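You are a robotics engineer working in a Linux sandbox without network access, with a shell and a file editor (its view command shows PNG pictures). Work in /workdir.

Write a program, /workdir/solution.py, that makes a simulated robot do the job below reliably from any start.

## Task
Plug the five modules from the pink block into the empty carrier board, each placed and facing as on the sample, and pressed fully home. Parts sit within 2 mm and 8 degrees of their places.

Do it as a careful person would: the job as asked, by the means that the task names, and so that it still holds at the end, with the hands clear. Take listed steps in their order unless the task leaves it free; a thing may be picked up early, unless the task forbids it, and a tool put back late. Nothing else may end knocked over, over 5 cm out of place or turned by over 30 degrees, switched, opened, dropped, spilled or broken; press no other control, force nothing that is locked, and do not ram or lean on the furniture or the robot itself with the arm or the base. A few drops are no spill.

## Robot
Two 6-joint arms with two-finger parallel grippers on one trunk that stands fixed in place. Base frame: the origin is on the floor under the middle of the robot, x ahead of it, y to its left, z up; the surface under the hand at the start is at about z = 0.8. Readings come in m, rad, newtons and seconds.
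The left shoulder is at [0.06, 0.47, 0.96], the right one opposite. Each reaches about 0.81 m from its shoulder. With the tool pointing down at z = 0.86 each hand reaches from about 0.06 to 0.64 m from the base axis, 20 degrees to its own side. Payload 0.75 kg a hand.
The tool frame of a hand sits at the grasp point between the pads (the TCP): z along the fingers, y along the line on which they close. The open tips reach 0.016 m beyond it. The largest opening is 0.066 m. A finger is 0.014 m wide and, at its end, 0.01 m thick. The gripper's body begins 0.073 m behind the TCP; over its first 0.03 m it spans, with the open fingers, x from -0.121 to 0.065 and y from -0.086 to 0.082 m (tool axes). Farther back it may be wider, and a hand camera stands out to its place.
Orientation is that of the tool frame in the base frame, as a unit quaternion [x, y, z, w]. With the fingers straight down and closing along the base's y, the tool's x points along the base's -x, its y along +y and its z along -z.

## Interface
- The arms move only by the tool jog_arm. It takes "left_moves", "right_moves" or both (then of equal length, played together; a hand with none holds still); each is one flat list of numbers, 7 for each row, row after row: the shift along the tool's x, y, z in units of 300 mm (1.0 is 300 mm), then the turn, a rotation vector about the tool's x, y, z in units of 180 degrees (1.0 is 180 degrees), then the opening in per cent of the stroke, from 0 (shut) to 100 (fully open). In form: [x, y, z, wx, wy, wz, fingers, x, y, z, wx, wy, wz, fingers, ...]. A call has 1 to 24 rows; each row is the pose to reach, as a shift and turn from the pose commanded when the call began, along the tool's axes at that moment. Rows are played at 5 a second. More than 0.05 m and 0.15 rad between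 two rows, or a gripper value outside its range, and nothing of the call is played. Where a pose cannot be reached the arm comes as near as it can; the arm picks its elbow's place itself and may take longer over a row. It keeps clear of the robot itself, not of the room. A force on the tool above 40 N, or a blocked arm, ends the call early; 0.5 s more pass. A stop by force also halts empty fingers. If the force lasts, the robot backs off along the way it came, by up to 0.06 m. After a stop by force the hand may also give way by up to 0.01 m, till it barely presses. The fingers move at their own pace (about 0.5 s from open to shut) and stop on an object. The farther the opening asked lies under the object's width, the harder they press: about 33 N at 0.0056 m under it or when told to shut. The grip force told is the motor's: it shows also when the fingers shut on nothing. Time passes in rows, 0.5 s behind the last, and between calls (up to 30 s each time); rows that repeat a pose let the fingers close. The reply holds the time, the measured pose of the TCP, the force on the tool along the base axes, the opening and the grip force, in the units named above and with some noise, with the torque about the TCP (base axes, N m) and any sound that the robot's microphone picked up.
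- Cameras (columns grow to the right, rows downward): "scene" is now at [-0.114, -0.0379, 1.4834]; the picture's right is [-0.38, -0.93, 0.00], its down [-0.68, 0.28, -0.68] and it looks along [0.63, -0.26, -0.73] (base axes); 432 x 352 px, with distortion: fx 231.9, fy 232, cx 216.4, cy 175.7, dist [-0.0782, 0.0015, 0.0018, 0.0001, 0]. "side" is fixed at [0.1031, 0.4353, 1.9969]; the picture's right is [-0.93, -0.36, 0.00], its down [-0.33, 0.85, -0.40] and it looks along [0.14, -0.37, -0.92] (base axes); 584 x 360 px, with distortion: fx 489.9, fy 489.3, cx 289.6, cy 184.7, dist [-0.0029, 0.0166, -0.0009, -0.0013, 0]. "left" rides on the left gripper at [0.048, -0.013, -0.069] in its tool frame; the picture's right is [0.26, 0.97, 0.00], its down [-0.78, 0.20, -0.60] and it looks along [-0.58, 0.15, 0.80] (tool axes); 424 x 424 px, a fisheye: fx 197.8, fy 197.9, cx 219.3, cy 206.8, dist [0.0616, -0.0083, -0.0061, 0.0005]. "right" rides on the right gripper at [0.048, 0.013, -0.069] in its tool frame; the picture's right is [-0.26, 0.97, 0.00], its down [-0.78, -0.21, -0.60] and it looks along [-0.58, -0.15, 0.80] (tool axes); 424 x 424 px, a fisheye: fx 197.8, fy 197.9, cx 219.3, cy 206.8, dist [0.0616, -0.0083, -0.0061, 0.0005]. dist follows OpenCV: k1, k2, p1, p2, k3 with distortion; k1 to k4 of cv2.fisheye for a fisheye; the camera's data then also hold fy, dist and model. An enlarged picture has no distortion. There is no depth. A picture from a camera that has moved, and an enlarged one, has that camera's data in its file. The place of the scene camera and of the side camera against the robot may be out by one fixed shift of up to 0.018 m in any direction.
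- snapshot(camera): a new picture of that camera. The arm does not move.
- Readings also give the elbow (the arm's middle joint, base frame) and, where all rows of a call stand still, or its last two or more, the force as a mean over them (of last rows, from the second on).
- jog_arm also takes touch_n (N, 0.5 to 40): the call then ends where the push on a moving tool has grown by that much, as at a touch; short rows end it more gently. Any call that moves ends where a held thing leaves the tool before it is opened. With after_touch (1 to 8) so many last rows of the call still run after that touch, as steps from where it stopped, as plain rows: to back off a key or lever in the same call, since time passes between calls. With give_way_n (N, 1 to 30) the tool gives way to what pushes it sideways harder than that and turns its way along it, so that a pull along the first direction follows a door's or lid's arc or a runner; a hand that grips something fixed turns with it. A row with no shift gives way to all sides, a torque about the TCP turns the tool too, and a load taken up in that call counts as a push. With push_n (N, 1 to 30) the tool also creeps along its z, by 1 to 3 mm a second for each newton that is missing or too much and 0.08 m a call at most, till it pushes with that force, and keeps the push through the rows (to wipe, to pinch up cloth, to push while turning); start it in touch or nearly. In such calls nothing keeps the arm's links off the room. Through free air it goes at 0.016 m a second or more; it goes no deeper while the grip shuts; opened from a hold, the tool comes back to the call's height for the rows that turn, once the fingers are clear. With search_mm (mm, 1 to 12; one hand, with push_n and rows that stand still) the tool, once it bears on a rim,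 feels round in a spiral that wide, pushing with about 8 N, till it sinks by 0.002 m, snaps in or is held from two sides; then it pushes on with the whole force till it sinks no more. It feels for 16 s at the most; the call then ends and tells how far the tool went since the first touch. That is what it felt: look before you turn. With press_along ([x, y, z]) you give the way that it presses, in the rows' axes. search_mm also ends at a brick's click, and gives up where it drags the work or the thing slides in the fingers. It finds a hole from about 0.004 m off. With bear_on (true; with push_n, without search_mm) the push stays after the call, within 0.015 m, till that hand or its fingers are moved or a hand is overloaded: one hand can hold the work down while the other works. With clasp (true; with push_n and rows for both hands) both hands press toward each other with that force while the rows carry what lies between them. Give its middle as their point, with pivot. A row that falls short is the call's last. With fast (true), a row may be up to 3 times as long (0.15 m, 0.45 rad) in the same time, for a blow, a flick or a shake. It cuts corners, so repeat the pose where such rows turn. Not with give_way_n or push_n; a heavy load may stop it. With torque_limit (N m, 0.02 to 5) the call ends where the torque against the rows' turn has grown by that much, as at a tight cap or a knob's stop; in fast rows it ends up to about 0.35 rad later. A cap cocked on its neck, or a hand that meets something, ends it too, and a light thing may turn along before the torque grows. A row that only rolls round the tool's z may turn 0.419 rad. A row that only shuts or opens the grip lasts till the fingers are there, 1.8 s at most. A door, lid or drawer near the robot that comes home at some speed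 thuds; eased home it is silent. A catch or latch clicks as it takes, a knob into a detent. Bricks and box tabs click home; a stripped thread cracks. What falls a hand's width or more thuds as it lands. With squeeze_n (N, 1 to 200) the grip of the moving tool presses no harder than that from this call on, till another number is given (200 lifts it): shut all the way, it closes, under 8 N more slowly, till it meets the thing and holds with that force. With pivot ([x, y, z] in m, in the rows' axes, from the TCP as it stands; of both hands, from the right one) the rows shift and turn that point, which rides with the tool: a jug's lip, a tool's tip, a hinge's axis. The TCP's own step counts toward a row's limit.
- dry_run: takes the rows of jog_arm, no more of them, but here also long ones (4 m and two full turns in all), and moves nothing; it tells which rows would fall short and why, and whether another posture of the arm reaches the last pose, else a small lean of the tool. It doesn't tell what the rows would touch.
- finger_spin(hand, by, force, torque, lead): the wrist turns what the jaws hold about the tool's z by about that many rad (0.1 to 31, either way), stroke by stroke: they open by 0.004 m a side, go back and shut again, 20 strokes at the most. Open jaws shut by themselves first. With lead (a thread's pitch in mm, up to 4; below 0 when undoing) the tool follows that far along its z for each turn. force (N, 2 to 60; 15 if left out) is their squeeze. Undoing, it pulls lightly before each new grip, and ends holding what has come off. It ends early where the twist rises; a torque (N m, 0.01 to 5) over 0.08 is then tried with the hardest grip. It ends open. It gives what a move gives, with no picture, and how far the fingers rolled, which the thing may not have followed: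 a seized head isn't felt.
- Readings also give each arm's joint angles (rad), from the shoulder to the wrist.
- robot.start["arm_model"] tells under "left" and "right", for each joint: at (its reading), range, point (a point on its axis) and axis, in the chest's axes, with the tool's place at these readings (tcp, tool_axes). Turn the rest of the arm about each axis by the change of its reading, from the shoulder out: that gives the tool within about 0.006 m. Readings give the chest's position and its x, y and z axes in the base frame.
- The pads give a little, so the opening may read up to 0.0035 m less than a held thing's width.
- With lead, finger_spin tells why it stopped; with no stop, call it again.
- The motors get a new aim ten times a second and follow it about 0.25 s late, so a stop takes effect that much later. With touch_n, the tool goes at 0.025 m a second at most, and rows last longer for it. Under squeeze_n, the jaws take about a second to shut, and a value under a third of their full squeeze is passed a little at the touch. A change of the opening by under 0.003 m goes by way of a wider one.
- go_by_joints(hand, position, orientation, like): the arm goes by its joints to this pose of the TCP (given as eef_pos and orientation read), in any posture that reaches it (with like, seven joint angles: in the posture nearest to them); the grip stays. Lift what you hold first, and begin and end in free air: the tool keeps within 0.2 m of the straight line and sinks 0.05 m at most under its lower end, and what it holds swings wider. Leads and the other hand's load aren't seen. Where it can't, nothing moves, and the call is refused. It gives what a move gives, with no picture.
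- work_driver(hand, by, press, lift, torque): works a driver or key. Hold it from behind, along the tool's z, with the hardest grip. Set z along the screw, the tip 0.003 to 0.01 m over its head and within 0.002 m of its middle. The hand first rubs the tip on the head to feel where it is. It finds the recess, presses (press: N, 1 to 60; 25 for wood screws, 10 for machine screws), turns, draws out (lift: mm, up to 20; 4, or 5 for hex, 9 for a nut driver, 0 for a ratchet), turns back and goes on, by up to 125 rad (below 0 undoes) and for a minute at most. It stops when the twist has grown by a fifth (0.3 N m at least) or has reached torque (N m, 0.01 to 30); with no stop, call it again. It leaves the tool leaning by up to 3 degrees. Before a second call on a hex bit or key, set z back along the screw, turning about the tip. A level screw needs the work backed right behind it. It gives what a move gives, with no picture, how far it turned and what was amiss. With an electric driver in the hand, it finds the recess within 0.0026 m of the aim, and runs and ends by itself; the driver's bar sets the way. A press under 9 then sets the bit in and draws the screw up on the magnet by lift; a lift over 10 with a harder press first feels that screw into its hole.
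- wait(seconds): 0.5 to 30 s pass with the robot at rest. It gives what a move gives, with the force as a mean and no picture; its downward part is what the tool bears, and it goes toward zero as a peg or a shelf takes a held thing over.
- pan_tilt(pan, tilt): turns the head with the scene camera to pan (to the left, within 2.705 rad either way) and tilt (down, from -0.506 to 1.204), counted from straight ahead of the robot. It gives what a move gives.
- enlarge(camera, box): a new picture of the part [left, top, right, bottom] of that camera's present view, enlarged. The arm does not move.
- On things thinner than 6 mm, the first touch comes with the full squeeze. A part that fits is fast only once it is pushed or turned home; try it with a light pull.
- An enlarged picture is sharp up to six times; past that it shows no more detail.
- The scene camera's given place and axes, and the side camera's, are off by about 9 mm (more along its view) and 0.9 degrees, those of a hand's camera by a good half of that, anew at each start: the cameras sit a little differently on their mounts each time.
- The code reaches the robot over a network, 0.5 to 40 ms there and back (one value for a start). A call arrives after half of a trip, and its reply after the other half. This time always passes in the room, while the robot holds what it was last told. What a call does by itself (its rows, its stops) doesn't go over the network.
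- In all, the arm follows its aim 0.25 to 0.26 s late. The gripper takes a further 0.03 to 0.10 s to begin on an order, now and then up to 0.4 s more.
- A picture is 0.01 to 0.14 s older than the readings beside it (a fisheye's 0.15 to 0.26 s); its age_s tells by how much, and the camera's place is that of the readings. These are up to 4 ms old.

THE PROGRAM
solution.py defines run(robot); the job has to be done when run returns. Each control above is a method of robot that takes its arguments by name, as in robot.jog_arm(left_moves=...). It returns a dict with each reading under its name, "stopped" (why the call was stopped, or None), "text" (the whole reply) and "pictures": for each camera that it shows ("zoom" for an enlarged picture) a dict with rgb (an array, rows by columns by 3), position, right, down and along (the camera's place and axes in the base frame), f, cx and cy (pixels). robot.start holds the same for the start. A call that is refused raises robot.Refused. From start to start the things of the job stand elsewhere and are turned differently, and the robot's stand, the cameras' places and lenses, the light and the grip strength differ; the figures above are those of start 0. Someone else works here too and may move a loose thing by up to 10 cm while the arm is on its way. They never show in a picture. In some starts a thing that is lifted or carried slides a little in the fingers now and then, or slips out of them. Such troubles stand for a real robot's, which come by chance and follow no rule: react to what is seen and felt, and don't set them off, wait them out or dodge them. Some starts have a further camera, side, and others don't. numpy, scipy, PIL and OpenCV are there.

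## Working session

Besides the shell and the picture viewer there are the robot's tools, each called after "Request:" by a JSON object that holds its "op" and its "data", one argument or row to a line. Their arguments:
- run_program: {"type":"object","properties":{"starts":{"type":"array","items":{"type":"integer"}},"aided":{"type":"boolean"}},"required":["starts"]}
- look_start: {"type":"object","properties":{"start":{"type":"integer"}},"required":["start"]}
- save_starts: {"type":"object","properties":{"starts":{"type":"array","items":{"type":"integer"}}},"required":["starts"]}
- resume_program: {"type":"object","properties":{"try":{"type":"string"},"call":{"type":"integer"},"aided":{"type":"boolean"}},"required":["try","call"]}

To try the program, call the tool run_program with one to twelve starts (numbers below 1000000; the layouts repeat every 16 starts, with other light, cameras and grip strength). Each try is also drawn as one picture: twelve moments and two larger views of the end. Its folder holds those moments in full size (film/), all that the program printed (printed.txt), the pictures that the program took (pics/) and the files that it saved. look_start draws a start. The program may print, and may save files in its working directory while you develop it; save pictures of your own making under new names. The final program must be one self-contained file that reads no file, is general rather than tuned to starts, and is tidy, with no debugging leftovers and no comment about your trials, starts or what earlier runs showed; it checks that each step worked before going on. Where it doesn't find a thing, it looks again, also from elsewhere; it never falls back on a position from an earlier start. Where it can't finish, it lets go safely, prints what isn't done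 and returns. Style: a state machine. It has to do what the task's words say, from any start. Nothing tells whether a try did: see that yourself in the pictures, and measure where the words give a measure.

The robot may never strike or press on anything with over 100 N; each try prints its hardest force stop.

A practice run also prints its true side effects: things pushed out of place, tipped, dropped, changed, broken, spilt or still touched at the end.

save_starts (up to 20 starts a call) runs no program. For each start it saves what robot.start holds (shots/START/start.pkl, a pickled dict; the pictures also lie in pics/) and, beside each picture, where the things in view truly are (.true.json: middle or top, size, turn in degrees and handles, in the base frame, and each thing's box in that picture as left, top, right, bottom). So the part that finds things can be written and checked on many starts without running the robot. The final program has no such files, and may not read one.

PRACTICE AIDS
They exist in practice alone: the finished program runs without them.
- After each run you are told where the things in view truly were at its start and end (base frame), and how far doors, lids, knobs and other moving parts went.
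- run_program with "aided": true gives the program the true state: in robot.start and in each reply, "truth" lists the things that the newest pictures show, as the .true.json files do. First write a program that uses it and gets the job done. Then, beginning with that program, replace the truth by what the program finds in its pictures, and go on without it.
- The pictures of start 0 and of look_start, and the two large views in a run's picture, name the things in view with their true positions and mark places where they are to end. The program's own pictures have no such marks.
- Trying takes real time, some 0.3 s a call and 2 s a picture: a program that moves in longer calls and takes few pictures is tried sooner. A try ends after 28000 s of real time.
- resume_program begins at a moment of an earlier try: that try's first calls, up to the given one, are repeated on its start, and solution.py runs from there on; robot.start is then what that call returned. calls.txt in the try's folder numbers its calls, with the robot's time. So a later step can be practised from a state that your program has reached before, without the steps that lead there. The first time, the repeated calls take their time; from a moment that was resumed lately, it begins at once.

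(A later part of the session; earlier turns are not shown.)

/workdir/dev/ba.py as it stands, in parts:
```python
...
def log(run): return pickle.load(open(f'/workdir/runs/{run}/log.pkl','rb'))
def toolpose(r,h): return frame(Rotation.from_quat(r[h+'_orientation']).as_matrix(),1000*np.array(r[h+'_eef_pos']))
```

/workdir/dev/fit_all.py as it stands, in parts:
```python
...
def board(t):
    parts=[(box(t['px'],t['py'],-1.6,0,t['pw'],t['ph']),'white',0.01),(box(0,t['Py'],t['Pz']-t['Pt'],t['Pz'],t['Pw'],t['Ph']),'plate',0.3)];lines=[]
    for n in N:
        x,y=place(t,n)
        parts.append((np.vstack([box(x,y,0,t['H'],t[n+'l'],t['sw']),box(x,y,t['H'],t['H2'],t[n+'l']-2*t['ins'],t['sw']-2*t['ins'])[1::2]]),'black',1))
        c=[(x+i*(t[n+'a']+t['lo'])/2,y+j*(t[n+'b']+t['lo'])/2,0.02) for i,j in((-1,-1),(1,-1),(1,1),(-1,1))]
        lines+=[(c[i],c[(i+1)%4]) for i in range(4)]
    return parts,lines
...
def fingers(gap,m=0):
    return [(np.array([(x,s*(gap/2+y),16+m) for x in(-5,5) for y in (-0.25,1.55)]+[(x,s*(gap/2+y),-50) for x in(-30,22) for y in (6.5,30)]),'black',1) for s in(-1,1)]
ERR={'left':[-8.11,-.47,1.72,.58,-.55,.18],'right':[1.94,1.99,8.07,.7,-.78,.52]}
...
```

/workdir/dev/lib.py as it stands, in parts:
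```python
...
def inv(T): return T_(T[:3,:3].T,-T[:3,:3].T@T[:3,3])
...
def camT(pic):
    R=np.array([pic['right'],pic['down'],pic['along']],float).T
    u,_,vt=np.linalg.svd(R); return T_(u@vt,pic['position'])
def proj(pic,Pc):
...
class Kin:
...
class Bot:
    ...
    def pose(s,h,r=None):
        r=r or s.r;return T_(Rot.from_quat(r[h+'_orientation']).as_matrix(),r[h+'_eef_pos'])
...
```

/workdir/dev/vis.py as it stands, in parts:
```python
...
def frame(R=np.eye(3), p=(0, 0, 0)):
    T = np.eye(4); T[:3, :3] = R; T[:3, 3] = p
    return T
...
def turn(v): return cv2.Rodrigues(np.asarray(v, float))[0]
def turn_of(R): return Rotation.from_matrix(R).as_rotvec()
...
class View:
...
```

```bash
cd /workdir/dev; cat > t2.py <<'E'
from fit_all import *
from lib import Kin
from scipy.optimize import least_squares
th,Ts=pickle.load(open('all.pkl','rb'))
obs=[];i=0
for run in('003_start0','005_start0'):
    L=log(run);last=L[0][2]
    for n,k,r,c,tag in L:
        if 'left_eef_pos' in r:last=r
        if tag not in('carrier','sample','sm','sock'):continue
        h=k['camera'];e=ERR[h]
        M=inv(toolpose(L[0][2],h))@View(L[0][2]['pictures'][h]).pose@frame(turn(np.radians(e[3:])),e[:3])
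        M0=inv(toolpose(L[0][2],h))@View(L[0][2]['pictures'][h]).pose
        if tag in('carrier','sample'): obs.append((h,tag,np.array(last[h+'_joint angles'])[Kin.J],View(r['pictures']['zoom']).pose@inv(M0),inv(M@Ts[i])))
        i+=1
kin={h:Kin(L[0][2]['arm_model'][h]) for h in('left','right')}
def fk(h,q): T=kin[h].fk(q);T[:3,3]*=1000;return T
def grav(h,q):
    # rough gravity torques: masses at elbow, wrist, hand
    T,J=kin[h].fk(q,True);p=T[:3,3]-0.1*T[:3,2]
    return (J[:3]+np.cross(J[3:].T,p-T[:3,3]).T)[2]
def res(x,mode,show=False):
    B={'carrier':frame(turn([0,0,x[2]]),[x[0],x[1],812]),'sample':frame(turn([0,0,x[5]]),[x[3],x[4],812])};out=[]
    for h,tag,q,Tr,Tb in obs:
        o=x[6:12] if h=='left' else x[12:18]
        dq=o+(x[18:24]*grav(h,q) if mode else 0)
        P=fk(h,q+dq)@inv(fk(h,q))@Tr;M=B[tag]@Tb
        e=np.r_[M[:3,3]-P[:3,3],np.degrees(turn_of(M[:3,:3]@P[:3,:3].T))];e0=np.r_[M[:3,3]-Tr[:3,3],np.degrees(turn_of(M[:3,:3]@Tr[:3,:3].T))]
        if show:print(h,tag[:4],q.round(2),'raw',e0.round(1),'res',e.round(1))
        out+=list(e/[2,2,2,.5,.5,.5])
    return np.r_[out,x[6:18]/0.04,x[18:]/0.2,(x[2]+np.pi/2)/0.002,(x[5]+np.pi/2)/0.002,(x[3]-x[0]),(x[4]-x[1]-170)]
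for mode in (0,1):
    x=np.r_[372,80,-np.pi/2,372,250,-np.pi/2,np.zeros(18)]
    x=least_squares(res,x,args=(mode,),loss='soft_l1').x;res(x,mode,True);print(x[:6],np.degrees(x[6:]).round(2))
E
python3 t2.py
```

```text
left carr [0.92 0.55 1.31 0.   1.31 0.92] raw [-2.2  8.2 -1.5  4.5 -2.1 -0.1] res [-2.2 -0.  -1.2  0.4 -0.3 -0. ]
left carr [0.8  0.73 1.01 0.25 1.64 0.78] raw [-3.6  8.5 -0.8  5.1 -1.7 -0.4] res [-1.8 -0.8  1.3  0.3 -0.4 -0.2]
left carr [ 0.87  0.54  1.36 -0.    1.26 -0.7 ] raw [ 0.9 11.8 -0.8  3.4 -1.4 -0.2] res [ 1.3  3.7 -0.6 -0.7  0.2  0. ]
left carr [ 0.95  0.75  0.98 -0.2   1.7  -0.61] raw [ 2.1  9.8  4.6  3.5 -2.6  0.6] res [ 1.5  2.8  0.5 -0.5  0.2 -0.1]
left carr [ 0.92  0.54  1.37 -0.17  1.18 -1.98] raw [ 5.9  7.6  0.9  3.4 -0.7  0.1] res [ 5.4  0.7 -0.4 -0.3  1.3  0. ]
left carr [0.88 0.61 1.09 0.14 1.58 0.86] raw [-2.9  8.4 -1.6  4.8 -2.1  0. ] res [-2.3 -0.6 -0.3  0.3 -0.3 -0.2]
left carr [0.84 0.55 1.35 0.15 1.16 2.18] raw [-1.4  4.1 -3.5  5.1 -0.3 -0.6] res [ 1.  -3.9 -0.6  1.   0.8  0. ]
left carr [0.92 0.54 1.3  0.   1.32 0.93] raw [-2.3  8.2 -1.3  4.5 -2.1 -0. ] res [-2.4 -0.1 -1.1  0.4 -0.2 -0.1]
left samp [0.66 0.19 1.87 0.   1.1  0.65] raw [-3.4  7.6 -0.5  4.6 -0.9 -0.7] res [-2.1 -1.  -0.5  0.4 -0.4  0. ]
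left samp [0.54 0.38 1.62 0.19 1.44 0.49] raw [-4.9  8.2  1.3  5.1 -0.5 -1.1] res [-1.8 -1.6  1.7  0.3 -0.5 -0.1]
left samp [ 0.59  0.21  1.88  0.    1.07 -0.98] raw [-0.2 11.4 -0.1  3.2 -0.2 -0.8] res [ 1.7  3.  -0.  -0.9  0.   0.1]
left samp [ 0.74  0.33  1.7  -0.25  1.35 -0.75] raw [ 3.  10.5  6.   3.5 -1.6 -0.3] res [ 1.2  2.9  1.4 -0.7  0.1 -0. ]
left samp [ 0.65  0.19  1.91 -0.15  0.94 -2.23] raw [ 4.7  7.   0.9  3.6  0.6 -0.7] res [ 5.5 -0.1  0.3 -0.3  1.2  0.1]
left samp [0.62 0.22 1.69 0.11 1.4  0.58] raw [-3.9  8.1  0.1  4.9 -0.9 -0.6] res [-2.4 -1.7  0.2  0.3 -0.5 -0.1]
left samp [0.55 0.22 1.86 0.21 1.01 1.83] raw [-3.3  2.9 -2.3  4.9  1.1 -1.3] res [ 1.4 -5.   0.3  0.8  0.6  0. ]
left samp [0.66 0.16 1.86 0.01 1.13 0.66] raw [-3.4  7.8 -0.7  4.5 -0.9 -0.7] res [-2.2 -1.  -0.7  0.3 -0.4 -0. ]
right carr [ 0.88  0.52  1.6   0.43  0.71 -1.24] raw [ 1.6 -2.5  5.2  4.1  0.6 -2.7] res [ 3.2  0.2 -0.4  1.1  0.4  0.6]
right carr [ 1.08  0.62  1.37 -0.06  0.92 -0.02] raw [-8.1 -1.1  1.5  3.9  1.9 -1.3] res [-0.  -1.5 -1.4  0.2  0.1 -0. ]
right carr [ 1.15  0.79  1.02 -0.14  1.25  0.84] raw [-12.4   1.3  -0.4   3.3   2.3  -0.4] res [-3.4 -2.  -1.9 -0.3 -0.2 -0.1]
right carr [ 1.08  1.17  0.27 -0.    1.88  0.22] raw [-5.2 11.4 17.4  7.5  1.   0.6] res [-0.   1.1 14.7  3.5 -1.3 -0.1]
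left samp [ 0.01 -0.01  2.39  0.73  0.8  -2.18] raw [-7.  11.5  5.4  3.7 -4.9 -2. ] res [ 5.  11.6  8.9  1.8 -7.6  0.9]
left samp [ 0.92 -0.21  2.6  -0.79  0.51  1.23] raw [ 3.6  5.8  0.   2.8 -2.6 -0.7] res [-0.5  3.1 -3.1  0.2 -0.5  0.3]
[371.0009  91.9521  -1.5706 370.7828 261.7874  -1.571 ] [ 0.99  0.24 -0.22 -3.94  2.2   2.   -0.35 -2.17  3.66  3.85 -3.88 -0.62  0.    0.    0.    0.    0.    0.  ]
left carr [0.92 0.55 1.31 0.   1.31 0.92] raw [-2.8 10.1 -1.5  4.5 -2.1 -0.1] res [-1.8 -0.7 -0.8  0.3 -0.4 -0. ]
left carr [0.8  0.73 1.01 0.25 1.64 0.78] raw [-4.2 10.4 -0.8  5.1 -1.7 -0.4] res [-2.5 -0.2  0.7  0.3 -0.3 -0.2]
left carr [ 0.87  0.54  1.36 -0.    1.26 -0.7 ] raw [ 0.3 13.8 -0.8  3.4 -1.4 -0.2] res [ 1.7  3.3 -0.5 -0.8  0.1  0. ]
left carr [ 0.95  0.75  0.98 -0.2   1.7  -0.61] raw [ 1.5 11.7  4.6  3.5 -2.6  0.6] res [ 0.8  3.9 -0.3 -0.3  0.2 -0.1]
left carr [ 0.92  0.54  1.37 -0.17  1.18 -1.98] raw [ 5.3  9.5  0.9  3.4 -0.7  0.1] res [ 6.2 -0.2  0.2 -0.5  1.1  0. ]
left carr [0.88 0.61 1.09 0.14 1.58 0.86] raw [-3.5 10.3 -1.6  4.8 -2.1  0. ] res [-2.4 -0.6 -0.2  0.2 -0.3 -0.2]
left carr [0.84 0.55 1.35 0.15 1.16 2.18] raw [-2.   6.1 -3.5  5.1 -0.3 -0.6] res [ 1.9 -5.1  0.1  0.7  0.6  0. ]
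left carr [0.92 0.54 1.3  0.   1.32 0.93] raw [-2.9 10.1 -1.3  4.5 -2.1 -0. ] res [-1.9 -0.8 -0.6  0.3 -0.4 -0.1]
left samp [0.66 0.19 1.87 0.   1.1  0.65] raw [-3.8  9.2 -0.5  4.6 -0.9 -0.7] res [-1.6 -0.8 -0.5  0.4 -0.4  0. ]
left samp [0.54 0.38 1.62 0.19 1.44 0.49] raw [-5.4  9.8  1.3  5.1 -0.5 -1.1] res [-3.2 -0.4  0.6  0.5 -0.  -0.1]
left samp [ 0.59  0.21  1.88  0.    1.07 -0.98] raw [-0.7 13.  -0.1  3.2 -0.2 -0.8] res [ 2.1  3.5 -0.3 -0.9  0.1  0.1]
left samp [ 0.74  0.33  1.7  -0.25  1.35 -0.75] raw [ 2.6 12.1  6.   3.5 -1.6 -0.3] res [ 0.5  4.4  0.5 -0.4  0.3  0. ]
left samp [ 0.65  0.19  1.91 -0.15  0.94 -2.23] raw [ 4.2  8.6  0.9  3.6  0.6 -0.7] res [ 6.7 -0.3  0.7 -0.3  1.1  0. ]
left samp [0.62 0.22 1.69 0.11 1.4  0.58] raw [-4.4  9.7  0.1  4.9 -0.9 -0.6] res [-2.1 -1.5  0.5  0.3 -0.4 -0.1]
left samp [0.55 0.22 1.86 0.21 1.01 1.83] raw [-3.7  4.4 -2.3  4.9  1.1 -1.3] res [ 2.1 -5.1  0.4  0.8  0.6  0.1]
left samp [0.66 0.16 1.86 0.01 1.13 0.66] raw [-3.9  9.4 -0.7  4.5 -0.9 -0.7] res [-1.4 -1.1 -0.3  0.3 -0.4  0. ]
right carr [ 0.88  0.52  1.6   0.43  0.71 -1.24] raw [ 1.  -0.6  5.2  4.1  0.6 -2.7] res [ 2.8  0.3 -0.6  1.1  0.4  0.5]
right carr [ 1.08  0.62  1.37 -0.06  0.92 -0.02] raw [-8.7  0.9  1.5  3.9  1.9 -1.3] res [ 0.3 -0.9 -1.1  0.1  0.  -0.1]
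right carr [ 1.15  0.79  1.02 -0.14  1.25  0.84] raw [-13.    3.2  -0.4   3.3   2.3  -0.4] res [-2.9 -1.6 -1.8 -0.5 -0.2 -0.1]
right carr [ 1.08  1.17  0.27 -0.    1.88  0.22] raw [-5.8 13.3 17.4  7.5  1.   0.6] res [-0.1  0.8 13.7  3.1 -1.  -0.1]
left samp [ 0.01 -0.01  2.39  0.73  0.8  -2.18] raw [-7.5 13.1  5.4  3.7 -4.9 -2. ] res [ 1.9 12.3  7.4  1.7 -6.9  0.8]
left samp [ 0.92 -0.21  2.6  -0.79  0.51  1.23] raw [ 3.1  7.4  0.   2.8 -2.6 -0.7] res [-0.9  4.5 -3.5  0.4 -0.5  0.3]
[370.4031  93.8803  -1.5707 370.3185 263.381   -1.5711] [  0.91   0.24  -3.36  -3.94   2.05   1.91  -0.2   -1.63  -0.57   3.82  -3.97  -0.46  -0.     0.75 -13.51  -4.11  -6.21   0.  ]
```

```bash
cd /workdir/dev; python3 - <<'E'
s=open('t2.py').read()
s=s.replace("def res(x,mode","""def grav(h,q,c):
    T,J=kin[h].fk(q,True);p=T[:3,3]+T[:3,:3]@c
    return (J[:3]+np.cross(J[3:].T,p-T[:3,3]).T)[2]
def res(x,mode""")
s=s.replace("dq=o+(x[18:24]*grav(h,q) if mode else 0)","g=grav(h,q,np.array([x[24]/10-0.02,0,-0.1]));dq=o+(x[18:24]*g if mode==1 else x[18:24]*0.1*np.tanh(g/0.002)+np.r_[0,x[25:29],0]*g if mode==2 else 0)")
s=s.replace("P=fk(h,q+dq)@inv(fk(h,q))@Tr;","P=fk(h,q+dq)@inv(fk(h,q))@Tr;P=P@frame(turn(x[21:24]/10),x[18:21]*30) if mode==0 and h=='left' else P;")
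s=s.replace("np.zeros(18)","np.zeros(23)").replace("x[18:]/0.2","x[18:]/0.5").replace("in (0,1)","in (0,1,2)").replace("print(x[:6],np.degrees(x[6:]).round(2))","print(x[:6],np.degrees(x[6:18]).round(2),x[18:])")
s=s.replace("obs.append((","(i not in (39,40,41,42,43)) and obs.append((")
s=s.replace("if show:print(h,tag[:4],q.round(2),'raw',e0.round(1),","if show:print(h,tag[:4],q.round(2),")
open('t2.py','w').write(s)
E
python3 t2.py
```

```text
left carr [0.92 0.55 1.31 0.   1.31 0.92] res [ 0.2  0.4 -0.1 -0.   0.  -0. ]
left carr [0.8  0.73 1.01 0.25 1.64 0.78] res [-0.3 -0.3  0.9  0.  -0.1 -0. ]
left carr [ 0.87  0.54  1.36 -0.    1.26 -0.7 ] res [-0.6 -0.2 -0.   0.   0.2  0. ]
left carr [ 0.95  0.75  0.98 -0.2   1.7  -0.61] res [-0.2 -0.3  0.3  0.2 -0.   0. ]
left carr [ 0.92  0.54  1.37 -0.17  1.18 -1.98] res [-0.4  0.4 -0.   0.2  0.2 -0. ]
left carr [0.88 0.61 1.09 0.14 1.58 0.86] res [-0.4  0.2 -0.1 -0.1 -0.  -0.1]
left carr [0.84 0.55 1.35 0.15 1.16 2.18] res [-0.3  0.5 -0.1  0.2  0.1 -0. ]
left carr [0.92 0.54 1.3  0.   1.32 0.93] res [ 0.1  0.5 -0.  -0.   0.1 -0.1]
left samp [0.66 0.19 1.87 0.   1.1  0.65] res [ 0.4 -0.3 -0.5  0.  -0.   0. ]
left samp [0.54 0.38 1.62 0.19 1.44 0.49] res [-0.3 -0.9  0.4  0.2 -0.1  0. ]
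left samp [ 0.59  0.21  1.88  0.    1.07 -0.98] res [-0.2 -0.6 -0.2 -0.   0.1 -0. ]
left samp [ 0.74  0.33  1.7  -0.25  1.35 -0.75] res [-0.4  0.1  0.4  0.1 -0.1  0.1]
left samp [ 0.65  0.19  1.91 -0.15  0.94 -2.23] res [-0.2 -0.1 -0.1  0.3  0.1 -0. ]
left samp [0.62 0.22 1.69 0.11 1.4  0.58] res [-0.5 -0.7 -0.5  0.1 -0.2 -0. ]
left samp [0.55 0.22 1.86 0.21 1.01 1.83] res [ 0.1 -0.4 -0.2  0.2  0.   0. ]
left samp [0.66 0.16 1.86 0.01 1.13 0.66] res [ 0.3 -0.2 -0.7 -0.  -0.  -0. ]
right carr [ 0.88  0.52  1.6   0.43  0.71 -1.24] res [ 0.9 -0.3 -0.2  0.9  0.1  0.4]
right carr [ 1.08  0.62  1.37 -0.06  0.92 -0.02] res [-1.7 -1.4 -0.5  0.2 -0.3 -0.2]
left samp [ 0.01 -0.01  2.39  0.73  0.8  -2.18] res [ 2.2  7.  10.1  2.9 -7.3  0.6]
left samp [ 0.92 -0.21  2.6  -0.79  0.51  1.23] res [ 2.6  1.9 -1.3 -0.2  0.  -0. ]
[371.3257  93.4103  -1.5708 370.6061 263.3297  -1.5708] [ 0.56  0.73 -0.45 -3.59  2.19  0.6  -0.63 -1.58  2.75  4.41 -3.3  -1.31] [ 0.1469  0.0021 -0.07   -0.0808 -0.134  -0.1564  0.      0.      0.      0.      0.    ]
left carr [0.92 0.55 1.31 0.   1.31 0.92] res [-1.5 -1.1 -0.5  0.2 -0.5 -0.1]
left carr [0.8  0.73 1.01 0.25 1.64 0.78] res [-2.5 -0.3  1.2  0.3 -0.3 -0.3]
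left carr [ 0.87  0.54  1.36 -0.    1.26 -0.7 ] res [ 2.   2.4 -0.1 -1.1  0.   0. ]
left carr [ 0.95  0.75  0.98 -0.2   1.7  -0.61] res [ 0.7  3.5  0.3 -0.4  0.2 -0.1]
left carr [ 0.92  0.54  1.37 -0.17  1.18 -1.98] res [ 4.9  1.  -0.8 -0.2  1.4  0.1]
left carr [0.88 0.61 1.09 0.14 1.58 0.86] res [-2.3 -0.8  0.1  0.2 -0.4 -0.3]
left carr [0.84 0.55 1.35 0.15 1.16 2.18] res [ 0.6 -3.6 -1.   1.   0.9 -0. ]
left carr [0.92 0.54 1.3  0.   1.32 0.93] res [-1.6 -1.1 -0.4  0.2 -0.4 -0.1]
left samp [0.66 0.19 1.87 0.   1.1  0.65] res [-0.8 -1.5 -0.2  0.3 -0.6  0. ]
left samp [0.54 0.38 1.62 0.19 1.44 0.49] res [-2.7 -0.8  1.2  0.5 -0.1 -0.1]
left samp [ 0.59  0.21  1.88  0.    1.07 -0.98] res [ 2.4  2.8 -0.2 -1.   0.   0.1]
left samp [ 0.74  0.33  1.7  -0.25  1.35 -0.75] res [ 0.5  3.9  0.8 -0.5  0.3  0.1]
left samp [ 0.65  0.19  1.91 -0.15  0.94 -2.23] res [ 4.8  0.9 -0.7 -0.1  1.5  0.1]
left samp [0.62 0.22 1.69 0.11 1.4  0.58] res [-1.6 -1.9  0.8  0.3 -0.5 -0.1]
left samp [0.55 0.22 1.86 0.21 1.01 1.83] res [ 0.9 -4.3 -0.5  1.   0.9  0. ]
left samp [0.66 0.16 1.86 0.01 1.13 0.66] res [-0.6 -1.7 -0.1  0.2 -0.6 -0. ]
right carr [ 0.88  0.52  1.6   0.43  0.71 -1.24] res [ 0.6 -0.4 -0.7  0.8  0.4  0.4]
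right carr [ 1.08  0.62  1.37 -0.06  0.92 -0.02] res [-0.6 -0.5  0.   0.3 -0.4 -0.1]
left samp [ 0.01 -0.01  2.39  0.73  0.8  -2.18] res [ 0.9 11.5  7.4  1.4 -6.5  0.7]
left samp [ 0.92 -0.21  2.6  -0.79  0.51  1.23] res [-0.3  3.8 -3.3  0.3 -0.5  0.2]
[371.0235  94.1067  -1.5705 370.7469 263.7096  -1.5712] [ 0.83  0.1  -2.93 -4.    1.97  1.85 -0.5  -1.44 -0.69  4.36 -3.99 -1.1 ] [ 0.      0.0065 -0.1995 -0.0754 -0.2501  0.0053 -0.0086  0.      0.      0.      0.    ]
left carr [0.92 0.55 1.31 0.   1.31 0.92] res [-1.8 -0.8 -0.4  0.2 -0.4 -0. ]
left carr [0.8  0.73 1.01 0.25 1.64 0.78] res [-2.2 -0.5  1.   0.3 -0.4 -0.3]
left carr [ 0.87  0.54  1.36 -0.    1.26 -0.7 ] res [ 1.9  2.6  0.  -1.   0.1  0.1]
left carr [ 0.95  0.75  0.98 -0.2   1.7  -0.61] res [ 0.6  3.2  0.  -0.5  0.2 -0.1]
left carr [ 0.92  0.54  1.37 -0.17  1.18 -1.98] res [ 5.3  0.5 -0.9 -0.4  1.3  0.1]
left carr [0.88 0.61 1.09 0.14 1.58 0.86] res [-2.5 -0.9  0.2  0.1 -0.4 -0.3]
left carr [0.84 0.55 1.35 0.15 1.16 2.18] res [ 0.7 -4.1 -1.1  0.9  0.8  0. ]
left carr [0.92 0.54 1.3  0.   1.32 0.93] res [-2.  -0.8 -0.2  0.3 -0.4 -0.1]
left samp [0.66 0.19 1.87 0.   1.1  0.65] res [-0.7 -1.4 -0.1  0.3 -0.5  0. ]
left samp [0.54 0.38 1.62 0.19 1.44 0.49] res [-2.3 -0.7  1.   0.6 -0.1 -0.1]
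left samp [ 0.59  0.21  1.88  0.    1.07 -0.98] res [ 2.2  3.2 -0.1 -0.9  0.2  0.1]
left samp [ 0.74  0.33  1.7  -0.25  1.35 -0.75] res [ 0.8  3.7  0.5 -0.6  0.2  0.1]
left samp [ 0.65  0.19  1.91 -0.15  0.94 -2.23] res [ 5.4  0.7 -0.7 -0.2  1.3  0.1]
left samp [0.62 0.22 1.69 0.11 1.4  0.58] res [-1.8 -1.6  1.1  0.3 -0.3 -0.1]
left samp [0.55 0.22 1.86 0.21 1.01 1.83] res [ 1.4 -4.5 -0.6  0.9  0.8  0. ]
left samp [0.66 0.16 1.86 0.01 1.13 0.66] res [-0.4 -1.7  0.1  0.2 -0.6 -0. ]
right carr [ 0.88  0.52  1.6   0.43  0.71 -1.24] res [ 0.1 -0.9 -1.   0.7  0.5  0.4]
right carr [ 1.08  0.62  1.37 -0.06  0.92 -0.02] res [-0.2 -0.1  0.2  0.4 -0.4 -0.1]
left samp [ 0.01 -0.01  2.39  0.73  0.8  -2.18] res [ 0.  11.3  7.3  1.2 -6.2  0.6]
left samp [ 0.92 -0.21  2.6  -0.79  0.51  1.23] res [ 0.   4.7 -3.2  0.4 -0.6  0.3]
[371.6745  95.2354  -1.5705 371.3061 264.7707  -1.5712] [ 0.69  0.49 -1.48 -4.02  1.89  1.71 -0.45 -0.75  0.19  4.28 -4.26 -0.98] [-0.      0.0644  0.3495  0.0115  0.0578  0.0089 -0.0144  0.0099 -0.2405 -0.1298 -0.5946]
```

```bash
mkdir -p /workdir/src; cd /workdir/src
cat > 00_head.py <<'E'
"""Plug five modules into the carrier board, each placed and facing as on the sample.

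Lengths are in mm, angles in rad, poses are 4 x 4 matrices.  The world frame is the robot's
base frame as the scene camera sees it; each arm is calibrated against the carrier board.
"""
import itertools
import math
from dataclasses import dataclass

import cv2
import numpy as np
from scipy.optimize import least_squares
from scipy.spatial import ConvexHull
from scipy.spatial.transform import Rotation

DEG = math.pi / 180
X, Y, Z = np.eye(3)
TABLE = 800.0


# ---------------------------------------------------------------- poses

def frame(R=np.eye(3), p=(0, 0, 0)):
    T = np.eye(4)
    T[:3, :3], T[:3, 3] = R, p
    return T


def shift(p):
    return frame(p=p)


def inv(T):
    return frame(T[:3, :3].T, -T[:3, :3].T @ T[:3, 3])


def turn(vector):
    return cv2.Rodrigues(np.asarray(vector, float))[0]


def turn_of(R):
    return Rotation.from_matrix(R).as_rotvec()


def apply(T, points):
    return np.asarray(points, float) @ T[:3, :3].T + T[:3, 3]


def norm(v):
    return np.linalg.norm(v, axis=-1)


def unit(v):
    return v / (norm(v)[..., None] + 1e-12)


def angle(a, b):
    return math.atan2(norm(np.cross(a, b)), np.dot(a, b))


def swing(a, b):
    """The smallest rotation that takes direction a to direction b."""
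    return turn(unit(np.cross(a, b)) * angle(a, b))


def heading(R):
    """The turn about the vertical that is left of R when its tilt is taken out."""
    level = swing(R[:3, 2], Z) @ R[:3, :3]
    return math.atan2(level[1, 0], level[0, 0])


def offset(A, B):
    """Shift and rotation vector that take pose A to pose B."""
    return np.r_[B[:3, 3] - A[:3, 3], turn_of(B[:3, :3] @ A[:3, :3].T)]


def moved(T, step):
    return frame(turn(step[3:]) @ T[:3, :3], T[:3, 3] + step[:3])


def grid(xs, ys, z):
    x, y = np.meshgrid(xs, ys)
    return np.stack([x, y, np.full(x.shape, z)], -1).astype(float)

E
cat > 10_shapes.py <<'E'

# ---------------------------------------------------------------- what the things look like

PAINT = dict(black=(20, 20, 20), white=(215, 215, 210), metal=(160, 160, 155), plate=(200, 205, 215),
             red=(175, 25, 30), yellow=(210, 175, 20), blue=(20, 75, 170), green=(20, 125, 60),
             purple=(100, 30, 95), orange=(215, 130, 40), teal=(35, 135, 125), pink=(230, 150, 160),
             wood=(175, 150, 110))


def box(x, y, bottom, top, length, width):
    return np.array([(x + i * length / 2, y + j * width / 2, z)
                     for i in (-1, 1) for j in (-1, 1) for z in (bottom, top)])


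def drum(x, y, bottom, top, radius, top_radius=None, sides=16):
    a = np.arange(sides) * 2 * math.pi / sides
    return np.vstack([np.c_[x + r * np.cos(a), y + r * np.sin(a), np.full(sides, z)]
                      for z, r in ((bottom, radius), (top, top_radius or radius))])


class Shape:
    """Convex parts (corners, paint, trust in their edges) and printed lines, with points along the edges."""

    def __init__(self, parts, lines=(), spacing=1.5):
        self.parts = parts
        self.corners = np.vstack([part[0] for part in parts])
        self.middle = (self.corners.min(0) + self.corners.max(0)) / 2
        self.radius = norm(self.corners - self.middle).max()
        self.paint = np.array([PAINT[part[1]] for part in parts], float)
        planes, edges = [], [(a, b, -1, 1, Z, -Z) for a, b in lines]
        for k, (corners, _, trust) in enumerate(parts):
            hull = ConvexHull(corners)
            planes.append(np.unique(hull.equations.round(6), axis=0))
            for face, (triangle, neighbours) in enumerate(zip(hull.simplices, hull.neighbors)):
                for opposite, other in enumerate(neighbours):
                    n1, n2 = hull.equations[face, :3], hull.equations[other, :3]
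                    if trust and other > face and n1 @ n2 < 0.9999:
                        edges.append((*corners[np.delete(triangle, opposite)], k, trust, n1, n2))
        self.first_plane = np.cumsum([0] + [len(p) for p in planes[:-1]])
        self.planes = np.vstack(planes)
        rows = [(a + (b - a) * (i + 0.5) / n, unit(b - a), *rest) for a, b, *rest in edges
                for n in [max(1, int(norm(b - a) / spacing))] for i in range(n)]
        self.points, self.along, self.owner, self.trust, self.face1, self.face2 = map(np.array, zip(*rows))

    def cast(self, eye, points):
        """For rays from the eye: how far before each point they meet a part, and which part (-1: none)."""
        slope = self.planes[:, :3] @ unit(points - eye).T
        slope[np.abs(slope) < 1e-9] = 1e-9
        way = -(self.planes[:, :3] @ eye + self.planes[:, 3])[:, None] / slope
        enter = np.maximum.reduceat(np.where(slope < 0, way, -np.inf), self.first_plane)
        leave = np.minimum.reduceat(np.where(slope > 0, way, np.inf), self.first_plane)
        enter = np.where((enter < leave - 0.05) & (leave > 0), enter, np.inf)
        first = enter.min(0)
        return norm(points - eye) - first, np.where(np.isfinite(first), enter.argmin(0), -1)

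    def height(self, R):
        """How high the middle lies when the shape rests on a level surface, turned by R."""
        return -((self.corners - self.middle) @ R[2, :3]).min()


BOARD_TOP = 12.0        # the carrier's face over the table
SOCKET_TOP = 9.0        # a socket's rim over the carrier's face
SEATED = 13.2           # a seated module's face over the carrier's face
PCB = 1.6               # thickness of a module's board
PLUG_END = 12.0         # a plug's end under the module's face


class Module:
    """A module in its own frame: the origin is the middle of its face, the plug lies along x."""

    def __init__(self, name, colour, size, socket, socket_length, fittings):
        self.name, self.colour, self.size = name, colour, np.array(size)
        self.socket, self.socket_length = socket, socket_length
        self.board = (box(0, 0, -PCB, 0, *(self.size - 0.1)), colour, 1)
        plug = (box(0, 0, -PLUG_END, -PCB, socket_length - 4.4, 5.8), 'black', 0.3)
        self.shape = Shape([plug, self.board] + fittings, spacing=1.0)

    def seat(self, facing=0.0):
        return frame(turn(Z * facing), (*self.socket, SEATED))


def key(x, y, colour):
    return [(box(x, y, 0, 3.4, 6.3, 6.3), 'black', 1), (drum(x, y, 3.9, 7.0, 3.9), colour, 1)]


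MODULES = [
    Module('controller', 'purple', (52, 22), (-22, 28.5), 35.2, [
        (box(-22.3, 0, 0, 3.3, 7.7, 7.3), 'metal', 0.3), (box(4, 0, 0, 1.1, 9, 8.9), 'black', 1),
        (box(-10, 0, 0, 1.1, 4, 4.9), 'black', 1), (box(19, 0, 0, 2.5, 4.2, 5.1), 'metal', 0.3)]),
    Module('radio', 'green', (32, 18), (40, 28.5), 16.2, [
        (box(-6, 0, 0, 2.8, 16.8, 14.8), 'metal', 0.5)]),
    Module('screen', 'blue', (32, 30), (0, -19.5), 24.2, [
        (box(0, 3.5, 0, 2.5, 28.8, 18.8), 'black', 1), (box(0, -10, 0, 0.2, 13.9, 8), 'orange', 1)]),
    Module('keypad', 'yellow', (30, 30), (45, -19.5), 28.2,
           key(0, 9, 'white') + key(9, 0, 'blue') + key(0, -9, 'black') + key(-9, 0, 'red')),
    Module('thumbstick', 'red', (28, 30), (-45, -19.5), 20.2, [
        (box(0, 1, 0, 9.7, 15.7, 15.7), 'metal', 0.1), (box(0, -10.1, 0, 7.5, 9.8, 4.3), 'teal', 1),
        (drum(0, 1, 10, 15, 9, 5.3), 'black', 0.3), (drum(0, 1, 15, 23, 2.5, sides=8), 'black', 0),
        (drum(0, 1, 23, 25.5, 9), 'black', 0.5)]),
]


def board_shape(mounted):
    """A board in its own frame (origin in the middle of its face), with modules at the given poses."""
    parts = [(box(0, 0.6, -11.4, -7.8, 137.15, 122.6), 'plate', 0.3), (box(0, 0.5, -PCB, 0, 128, 87), 'white', 0)]
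    lines = []
    for module in MODULES:
        parts.append((box(*module.socket, 0, SOCKET_TOP, module.socket_length, 10.2), 'black', 1))
        corners = box(*module.socket, 0.02, 0.02, *(module.size - 0.17))[[0, 2, 6, 4]]
        lines += zip(corners, np.roll(corners, 1, 0))
    for module, pose in mounted.items():
        parts += [(apply(pose, corners), paint, trust) for corners, paint, trust in module.shape.parts[1:]]
    return Shape(parts, lines, spacing=2.0)


TIP = 16.0              # the fingertips beyond the tool's origin


def finger_shape(gap, length=44.0):
    """Both fingers in the tool frame, from their tips back over the given length."""
    tip = np.array([(x, gap / 2 + y, TIP) for x in (-5, 5) for y in (-0.25, 1.55)])
    root = np.array([(x, gap / 2 + y, TIP - 44) for x in (-21.5, 13.2) for y in (4.25, 20.7)])
    finger = np.vstack([tip, tip + (root - tip) * length / 44])
    return Shape([(finger * (1, side, 1), 'black', 1) for side in (-1, 1)], spacing=1.0)

E
cat > 20_vision.py <<'E'

# ---------------------------------------------------------------- pictures

class View:
    """A picture with its lens, the camera's pose, and what stands in the way: (shape, pose) pairs."""

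    def __init__(self, picture):
        self.rgb = np.asarray(picture['rgb'], np.float32)
        self.size = np.array(self.rgb.shape[1::-1])
        self.focus = np.array([picture['f'], picture.get('fy', picture['f'])])
        self.centre = np.array([picture['cx'], picture['cy']])
        self.model, self.dist = picture.get('model'), picture.get('dist')
        u, _, vt = np.linalg.svd(np.array([picture['right'], picture['down'], picture['along']], float).T)
        self.pose = frame(u @ vt, 1000 * np.asarray(picture['position']))
        self.screens = []

    @property
    def eye(self):
        return self.pose[:3, 3]

    def project(self, points):
        local = (points - self.eye) @ self.pose[:3, :3]
        xy, z, k = local[..., :2], local[..., 2:], self.dist
        if self.model == 'fisheye':
            a = np.arctan2(norm(xy)[..., None], z)
            xy = unit(xy) * a * (1 + k[0] * a**2 + k[1] * a**4 + k[2] * a**6 + k[3] * a**8)
        else:
            xy = xy / np.maximum(z, 1.0)
            if k is not None:
                r2 = np.minimum((xy**2).sum(-1, keepdims=True), 2.5)
                xy = xy * (1 + k[0] * r2 + k[1] * r2**2)
        return xy * self.focus + self.centre

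    def shows(self, points, screens=()):
        """Which of these points lie in the picture with nothing known in front of them."""
        flat = points.reshape(-1, 3)
        pixels = self.project(flat)
        shown = np.all((pixels >= 3) & (pixels <= self.size - 4), axis=-1)
        for shape, pose in [*self.screens, *screens]:
            local = inv(pose)
            shown &= shape.cast(apply(local, self.eye), apply(local, flat))[0] < 0
        return shown.reshape(points.shape[:-1])

    def colours(self, points):
        """The picture laid onto a grid of points."""
        pixels = self.project(points)
        pitch = np.median(norm(np.diff(pixels, axis=1)))
        return sample(cv2.GaussianBlur(self.rgb, (0, 0), min(0.35 * pitch, 8) + 0.01), pixels)


def sample(image, pixels):
    pixels = pixels.astype(np.float32)
    return cv2.remap(image, pixels[..., 0], pixels[..., 1], cv2.INTER_LINEAR, borderMode=cv2.BORDER_REPLICATE)


def tone(rgb):
    """Brightness and two colour contrasts, with most of the shading taken out."""
    r, g, b = np.moveaxis(np.asarray(rgb, np.float32), -1, 0)
    level = (r + g + b) / 3 + 30
    return np.stack([0.6 * np.log(level), (r - g) / 1.414 / level, (r + g - 2 * b) / 2.449 / level], -1)


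# ---------------------------------------------------------------- finding a shape by its colours

def sketch(shape, T, size, scale):
    """The shape at pose T in a camera's frame, drawn on wood: (tones, the weight of each pixel)."""
    canvas = np.empty((2 * size, 2 * size, 4), np.uint8)
    canvas[:] = (*PAINT['wood'], 0)
    eye = inv(T)[:3, 3]
    ends = np.cumsum([len(part[0]) for part in shape.parts])[:-1]
    corners = apply(T, shape.corners)
    pixels = np.split(((corners[:, :2] / corners[:, 2:] * 2 * scale + size - 0.5) * 16).astype(np.int32), ends)
    order = [(np.sign(eye[2]) * part[0][0, 2], -norm(part[0].mean(0) - eye), k) for k, part in enumerate(shape.parts)]
    for *_, k in sorted(order):
        cv2.fillConvexPoly(canvas, cv2.convexHull(pixels[k]), (*shape.paint[k], 255), cv2.LINE_8, 4)
    canvas = cv2.resize(canvas, (size, size), interpolation=cv2.INTER_AREA)
    rim = np.ones((2 * (size // 14) + 1,) * 2, np.uint8)
    return tone(canvas[..., :3]), cv2.dilate(canvas[..., 3], rim).astype(np.float32) / 255


def match(view, shape, place, turns, span, size=28):
    """Slide sketches of the shape, its middle within span of the place, over the picture.

    Gives the best correlation and the pose for each of the turns."""
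    distance = norm(place - view.eye)
    along = (place - view.eye) / distance
    right = unit(np.cross(along, Z + 1e-3 * X))
    camera = frame(np.c_[right, np.cross(along, right), along], view.eye)
    pitch = 2.2 * shape.radius / size
    slack = round(span / pitch)
    steps = (np.arange(size + 2 * slack) - (size - 1) / 2 - slack) * pitch
    points = apply(camera, grid(steps, steps, distance))
    tones, shown = tone(view.colours(points)), view.shows(points)
    tones[~shown] = np.median(tones[shown], axis=0) if shown.any() else 0
    windows = np.lib.stride_tricks.sliding_window_view(tones - tones.mean((0, 1)), (size, size), (0, 1))
    windows = windows.reshape(-1, 3, size * size)
    poses = [frame(R, place - R @ shape.middle) for R in turns]
    sketches, weights = zip(*(sketch(shape, inv(camera) @ T, size, distance / pitch) for T in poses))
    sketches = np.reshape(sketches, (len(poses), -1, 3)).transpose(0, 2, 1)
    weights = np.reshape(weights, (len(poses), -1))
    weights = weights / weights.sum(1, keepdims=True)
    sketches = sketches - (sketches * weights[:, None]).sum(2, keepdims=True)
    weighted = sketches * weights[:, None]
    spread = (windows**2).sum(1) @ weights.T - sum((windows[:, c] @ weights.T)**2 for c in range(3))
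    own = (weighted * sketches).sum((1, 2))
    scores = windows.reshape(len(windows), -1) @ weighted.reshape(len(poses), -1).T
    scores /= np.sqrt(np.maximum(spread, 0.15 * own) * own)
    found = []
    for T, column in zip(poses, scores.T):
        down, across = np.array(divmod(column.argmax(), 2 * slack + 1)) - slack
        found.append((float(column.max()), shift(camera[:3, :2] @ (across, down) * pitch) @ T))
    return found


def likeness(view, shape, T):
    """How well the picture's colours agree with the shape at this very pose, from -1 to 1."""
    return match(view, shape, apply(T, shape.middle), [T[:3, :3]], 0, size=56)[0][0]


def at_height(view, point, z):
    """The point moved along its line of sight to the height z."""
    return view.eye + (point - view.eye) * (z - view.eye[2]) / (point[2] - view.eye[2])


def colour_spots(view, module, centre, span, count):
    """Places near the table where a patch of the module's colour and size stands out."""
    steps = np.arange(-span, span + 1, 3.0)
    points = grid(centre[0] + steps, centre[1] + steps, TABLE + PLUG_END)
    shown = view.shows(points)
    if not shown.any():
        return []
    hues = tone(view.colours(points))[..., 1:]
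    hues += tone(PAINT['wood'])[1:] - np.median(hues[shown], axis=0)
    wanted = unit(tone(PAINT[module.colour])[1:])
    strength = hues @ wanted - 1.2 * np.abs(hues @ (-wanted[1], wanted[0]))
    floor = max(0.05, tone(PAINT['wood'])[1:] @ wanted + 0.1 if module.colour == 'yellow' else 0)
    strength = (np.clip(strength - floor, 0, 0.25) * shown).astype(np.float32)
    strength = cv2.GaussianBlur(strength, (0, 0), 3) - 1.5 * cv2.GaussianBlur(strength, (0, 0), 11)
    peaks = (strength == cv2.dilate(strength, np.ones((13, 13), np.uint8))) & (strength > 0.004)
    return list(points[peaks][np.argsort(-strength[peaks])[:count]])


# ---------------------------------------------------------------- fitting a shape to its edges

def outline(view, shape, T, screens):
    """The shape's edge points that should show: index, pixel, outward normal, paint inside and outside."""
    eye = apply(inv(T), view.eye)
    rays = shape.points - eye
    index = np.flatnonzero((shape.face1 * rays).sum(1) * (shape.face2 * rays).sum(1) < 0)
    points, printed = shape.points[index], shape.owner[index] < 0
    out = unit(np.cross(shape.along[index], points - eye))
    out[(out * (shape.face1 + shape.face2)[index]).sum(1) < 0] *= -1
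    pixel = out * norm(points - eye)[:, None] / view.focus[0]
    beyond = shape.cast(eye, points + 2 * pixel)[1]
    inside = shape.paint[shape.owner[index]]
    outside = np.where(beyond[:, None] >= 0, shape.paint[beyond], np.nan)
    shown = shape.cast(eye, points + 0.05 * out)[0] < 0.3
    shown[~printed] &= ~(np.abs(inside - outside).sum(1) < 60)[~printed]
    shown[printed] &= (outside.sum(1) > 400)[printed]
    shown[printed] &= shape.cast(eye, (points - 3 * pixel)[printed])[1] == beyond[printed]
    for side in (-1, 1):
        shown[shown] = view.shows(apply(T, (points + side * (0.6 * out + 2 * pixel))[shown]), screens)
    pixels = view.project(apply(T, points))
    tangent = unit(view.project(apply(T, points + 0.1 * shape.along[index])) - pixels)
    normal = np.c_[tangent[:, 1], -tangent[:, 0]]
    normal[((view.project(apply(T, points + pixel)) - pixels) * normal).sum(1) < 0] *= -1
    return [a[shown] for a in (index, pixels, normal, inside, outside)]


def find_edges(view, pixels, normal, inside, outside, printed, reach):
    """The three likeliest edges across each outline point: their offsets in pixels and their strengths."""
    steps = np.arange(-reach - 3, reach + 3.01, 0.5)
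    across = pixels[:, None] + steps[:, None] * normal[:, None]
    tangent = np.c_[-normal[:, 1], normal[:, 0]][:, None]
    profile = sum(sample(view.rgb, across + d * tangent) for d in (-1.5, -0.5, 0.5, 1.5)) / 4
    colour = {d: profile[:, 6 + d:len(steps) - 6 + d] for d in range(-5, 6)}
    inner, outer = (colour[-3] + colour[-4]) / 2, (colour[3] + colour[4]) / 2
    expected = tone(inside)[:, None] - np.where(np.isnan(outside[:, None]), tone(outer), tone(outside)[:, None])
    contrast = ((tone(inner) - tone(outer)) * unit(expected)).sum(-1)
    slope = ((colour[-1] - colour[1]) * unit(inner - outer)).sum(-1)
    strength = np.clip(contrast / 0.25, 0, 1) * np.clip(slope / 14, 0, 1)
    grey = {d: c[printed].mean(-1) for d, c in colour.items()}
    flank = np.minimum(grey[-5], grey[5])
    slope[printed] = (grey[-3] + grey[3]) / 2 - (grey[-1] + 2 * grey[0] + grey[1]) / 4
    strength[printed] = np.clip((flank - grey[0]) / (0.12 * flank + 4), 0, 1)
    before, at, after = slope[:, :-2], slope[:, 1:-1], slope[:, 2:]
    strength = np.where((at >= before) & (at > after) & (strength[:, 1:-1] > 0.15), strength[:, 1:-1], 0)
    places = steps[7:-7] + 0.25 * np.clip((before - after) / np.minimum(before - 2 * at + after, -1e-6), -1, 1)
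    best = np.argsort(-strength * (1 + 1e-4 * at), axis=1)[:, :3]
    return np.take_along_axis(places, best, 1), np.take_along_axis(strength, best, 1)


@dataclass
class Fit:
    pose: np.ndarray
    edges: float = 0.0      # the share of the outline that lies on edges in the picture
    doubt: float = 99.0     # mm, for one pixel of error in the edges
    colours: float = 0.0

    @property
    def score(self):
        return (self.edges + self.colours) / 2


def fit_edges(view, shape, start, reaches=(12, 6, 3, 2), screens=(), leeway=(20, 0.3)):
    """Move the shape from the start pose until its outline lies on the picture's edges."""
    T = start
    spring = np.diag(np.repeat(1 / np.square(leeway), 3))
    for reach in reaches:
        index, pixels, normal, inside, outside = outline(view, shape, T, screens)
        if len(index) < 12:
            return Fit(T)
        places, strengths = find_edges(view, pixels, normal, inside, outside, shape.owner[index] < 0, reach)
        trust, rows = shape.trust[index], np.arange(len(index))
        for width in np.geomspace(reach, max(0.5, reach / 5), 5):
            points = apply(T, shape.points[index])
            now = view.project(points)
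            miss = places - ((now - pixels) * normal).sum(1)[:, None]
            weight = strengths / (1 + (miss / width)**2)**2
            chosen = weight.argmax(1)
            miss, weight = miss[rows, chosen], weight[rows, chosen] * trust / max(width, 1)**2
            gradient = np.stack([((view.project(points + 0.01 * e) - now) * normal).sum(1) * 100 for e in (X, Y, Z)], 1)
            J = np.c_[gradient, np.cross(points - T[:3, 3], gradient)]
            H = J.T @ (J * weight[:, None]) + spring
            T = moved(T, np.linalg.solve(H, J.T @ (weight * miss) - spring @ offset(start, T)))
    on_edge = (np.abs(miss) < 1.2) & (strengths[rows, chosen] > 0)
    variance = np.diag(np.linalg.inv(H)) @ np.repeat((1, 15**2), 3)
    return Fit(T, float(np.average(on_edge, weights=trust)), math.sqrt(variance))


def turns_of(tilts, step):
    """Rotations by each tilt (degrees) toward several sides, at headings a step (degrees) apart."""
    return [turn(Z * yaw * DEG) @ turn(np.array([math.cos(side), math.sin(side), 0]) * tilt * DEG)
            for tilt, sides in tilts for side in np.arange(sides) * 2 * math.pi / sides
            for yaw in range(0, 360, step)]


UPRIGHT = turns_of([(0, 1)], 10)
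TIPPED = turns_of([(20, 4), (40, 4), (65, 4), (100, 8), (135, 4), (180, 1)], 15)


def fit_resting(view, shape, place, turns, span, tries=2, floor=TABLE):
    """Fit a shape that rests near the place in one of the given turns."""
    guesses = []
    for _, T in sorted(match(view, shape, place, turns, span), key=lambda found: -found[0]):
        if len(guesses) < tries and all(norm(offset(T, other)[3:]) > 28 * DEG for other in guesses):
            middle = apply(T, shape.middle)
            guesses.append(shift(at_height(view, middle, floor + shape.height(T)) - middle) @ T)
    reach = min(16, max(4, round(0.1 * shape.radius * view.focus[0] / norm(place - view.eye))))
    fits = [fit_edges(view, shape, T, (reach, reach, max(3, reach // 2), 3, 2)) for T in guesses]
    for fit in fits:
        fit.colours = likeness(view, shape, fit.pose)
    return max(fits, key=lambda fit: fit.score)


def fit_fingers(view, fingers, tool):
    """Fit the dark fingers, whose place before the camera is only roughly known."""
    index, _, normal, *_ = outline(view, fingers, tool, ())
    points, normal = apply(tool, fingers.points[index[::3]]), normal[::3]
    light = np.log(cv2.GaussianBlur(view.rgb.max(-1), (0, 0), 3) + 30)
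    shifts = np.array(list(itertools.product(np.arange(-15, 15.1, 1.5), repeat=3)))
    pixels = view.project(points + shifts[:, None])
    contrast = np.clip(sample(light, pixels + 5 * normal) - sample(light, pixels - 5 * normal), -1, 0.8)
    return fit_edges(view, fingers, shift(shifts[contrast.mean(1).argmax()]) @ tool, (12, 8, 4, 3, 2), leeway=(10, 0.02))

E
```

```text
(no output)
```

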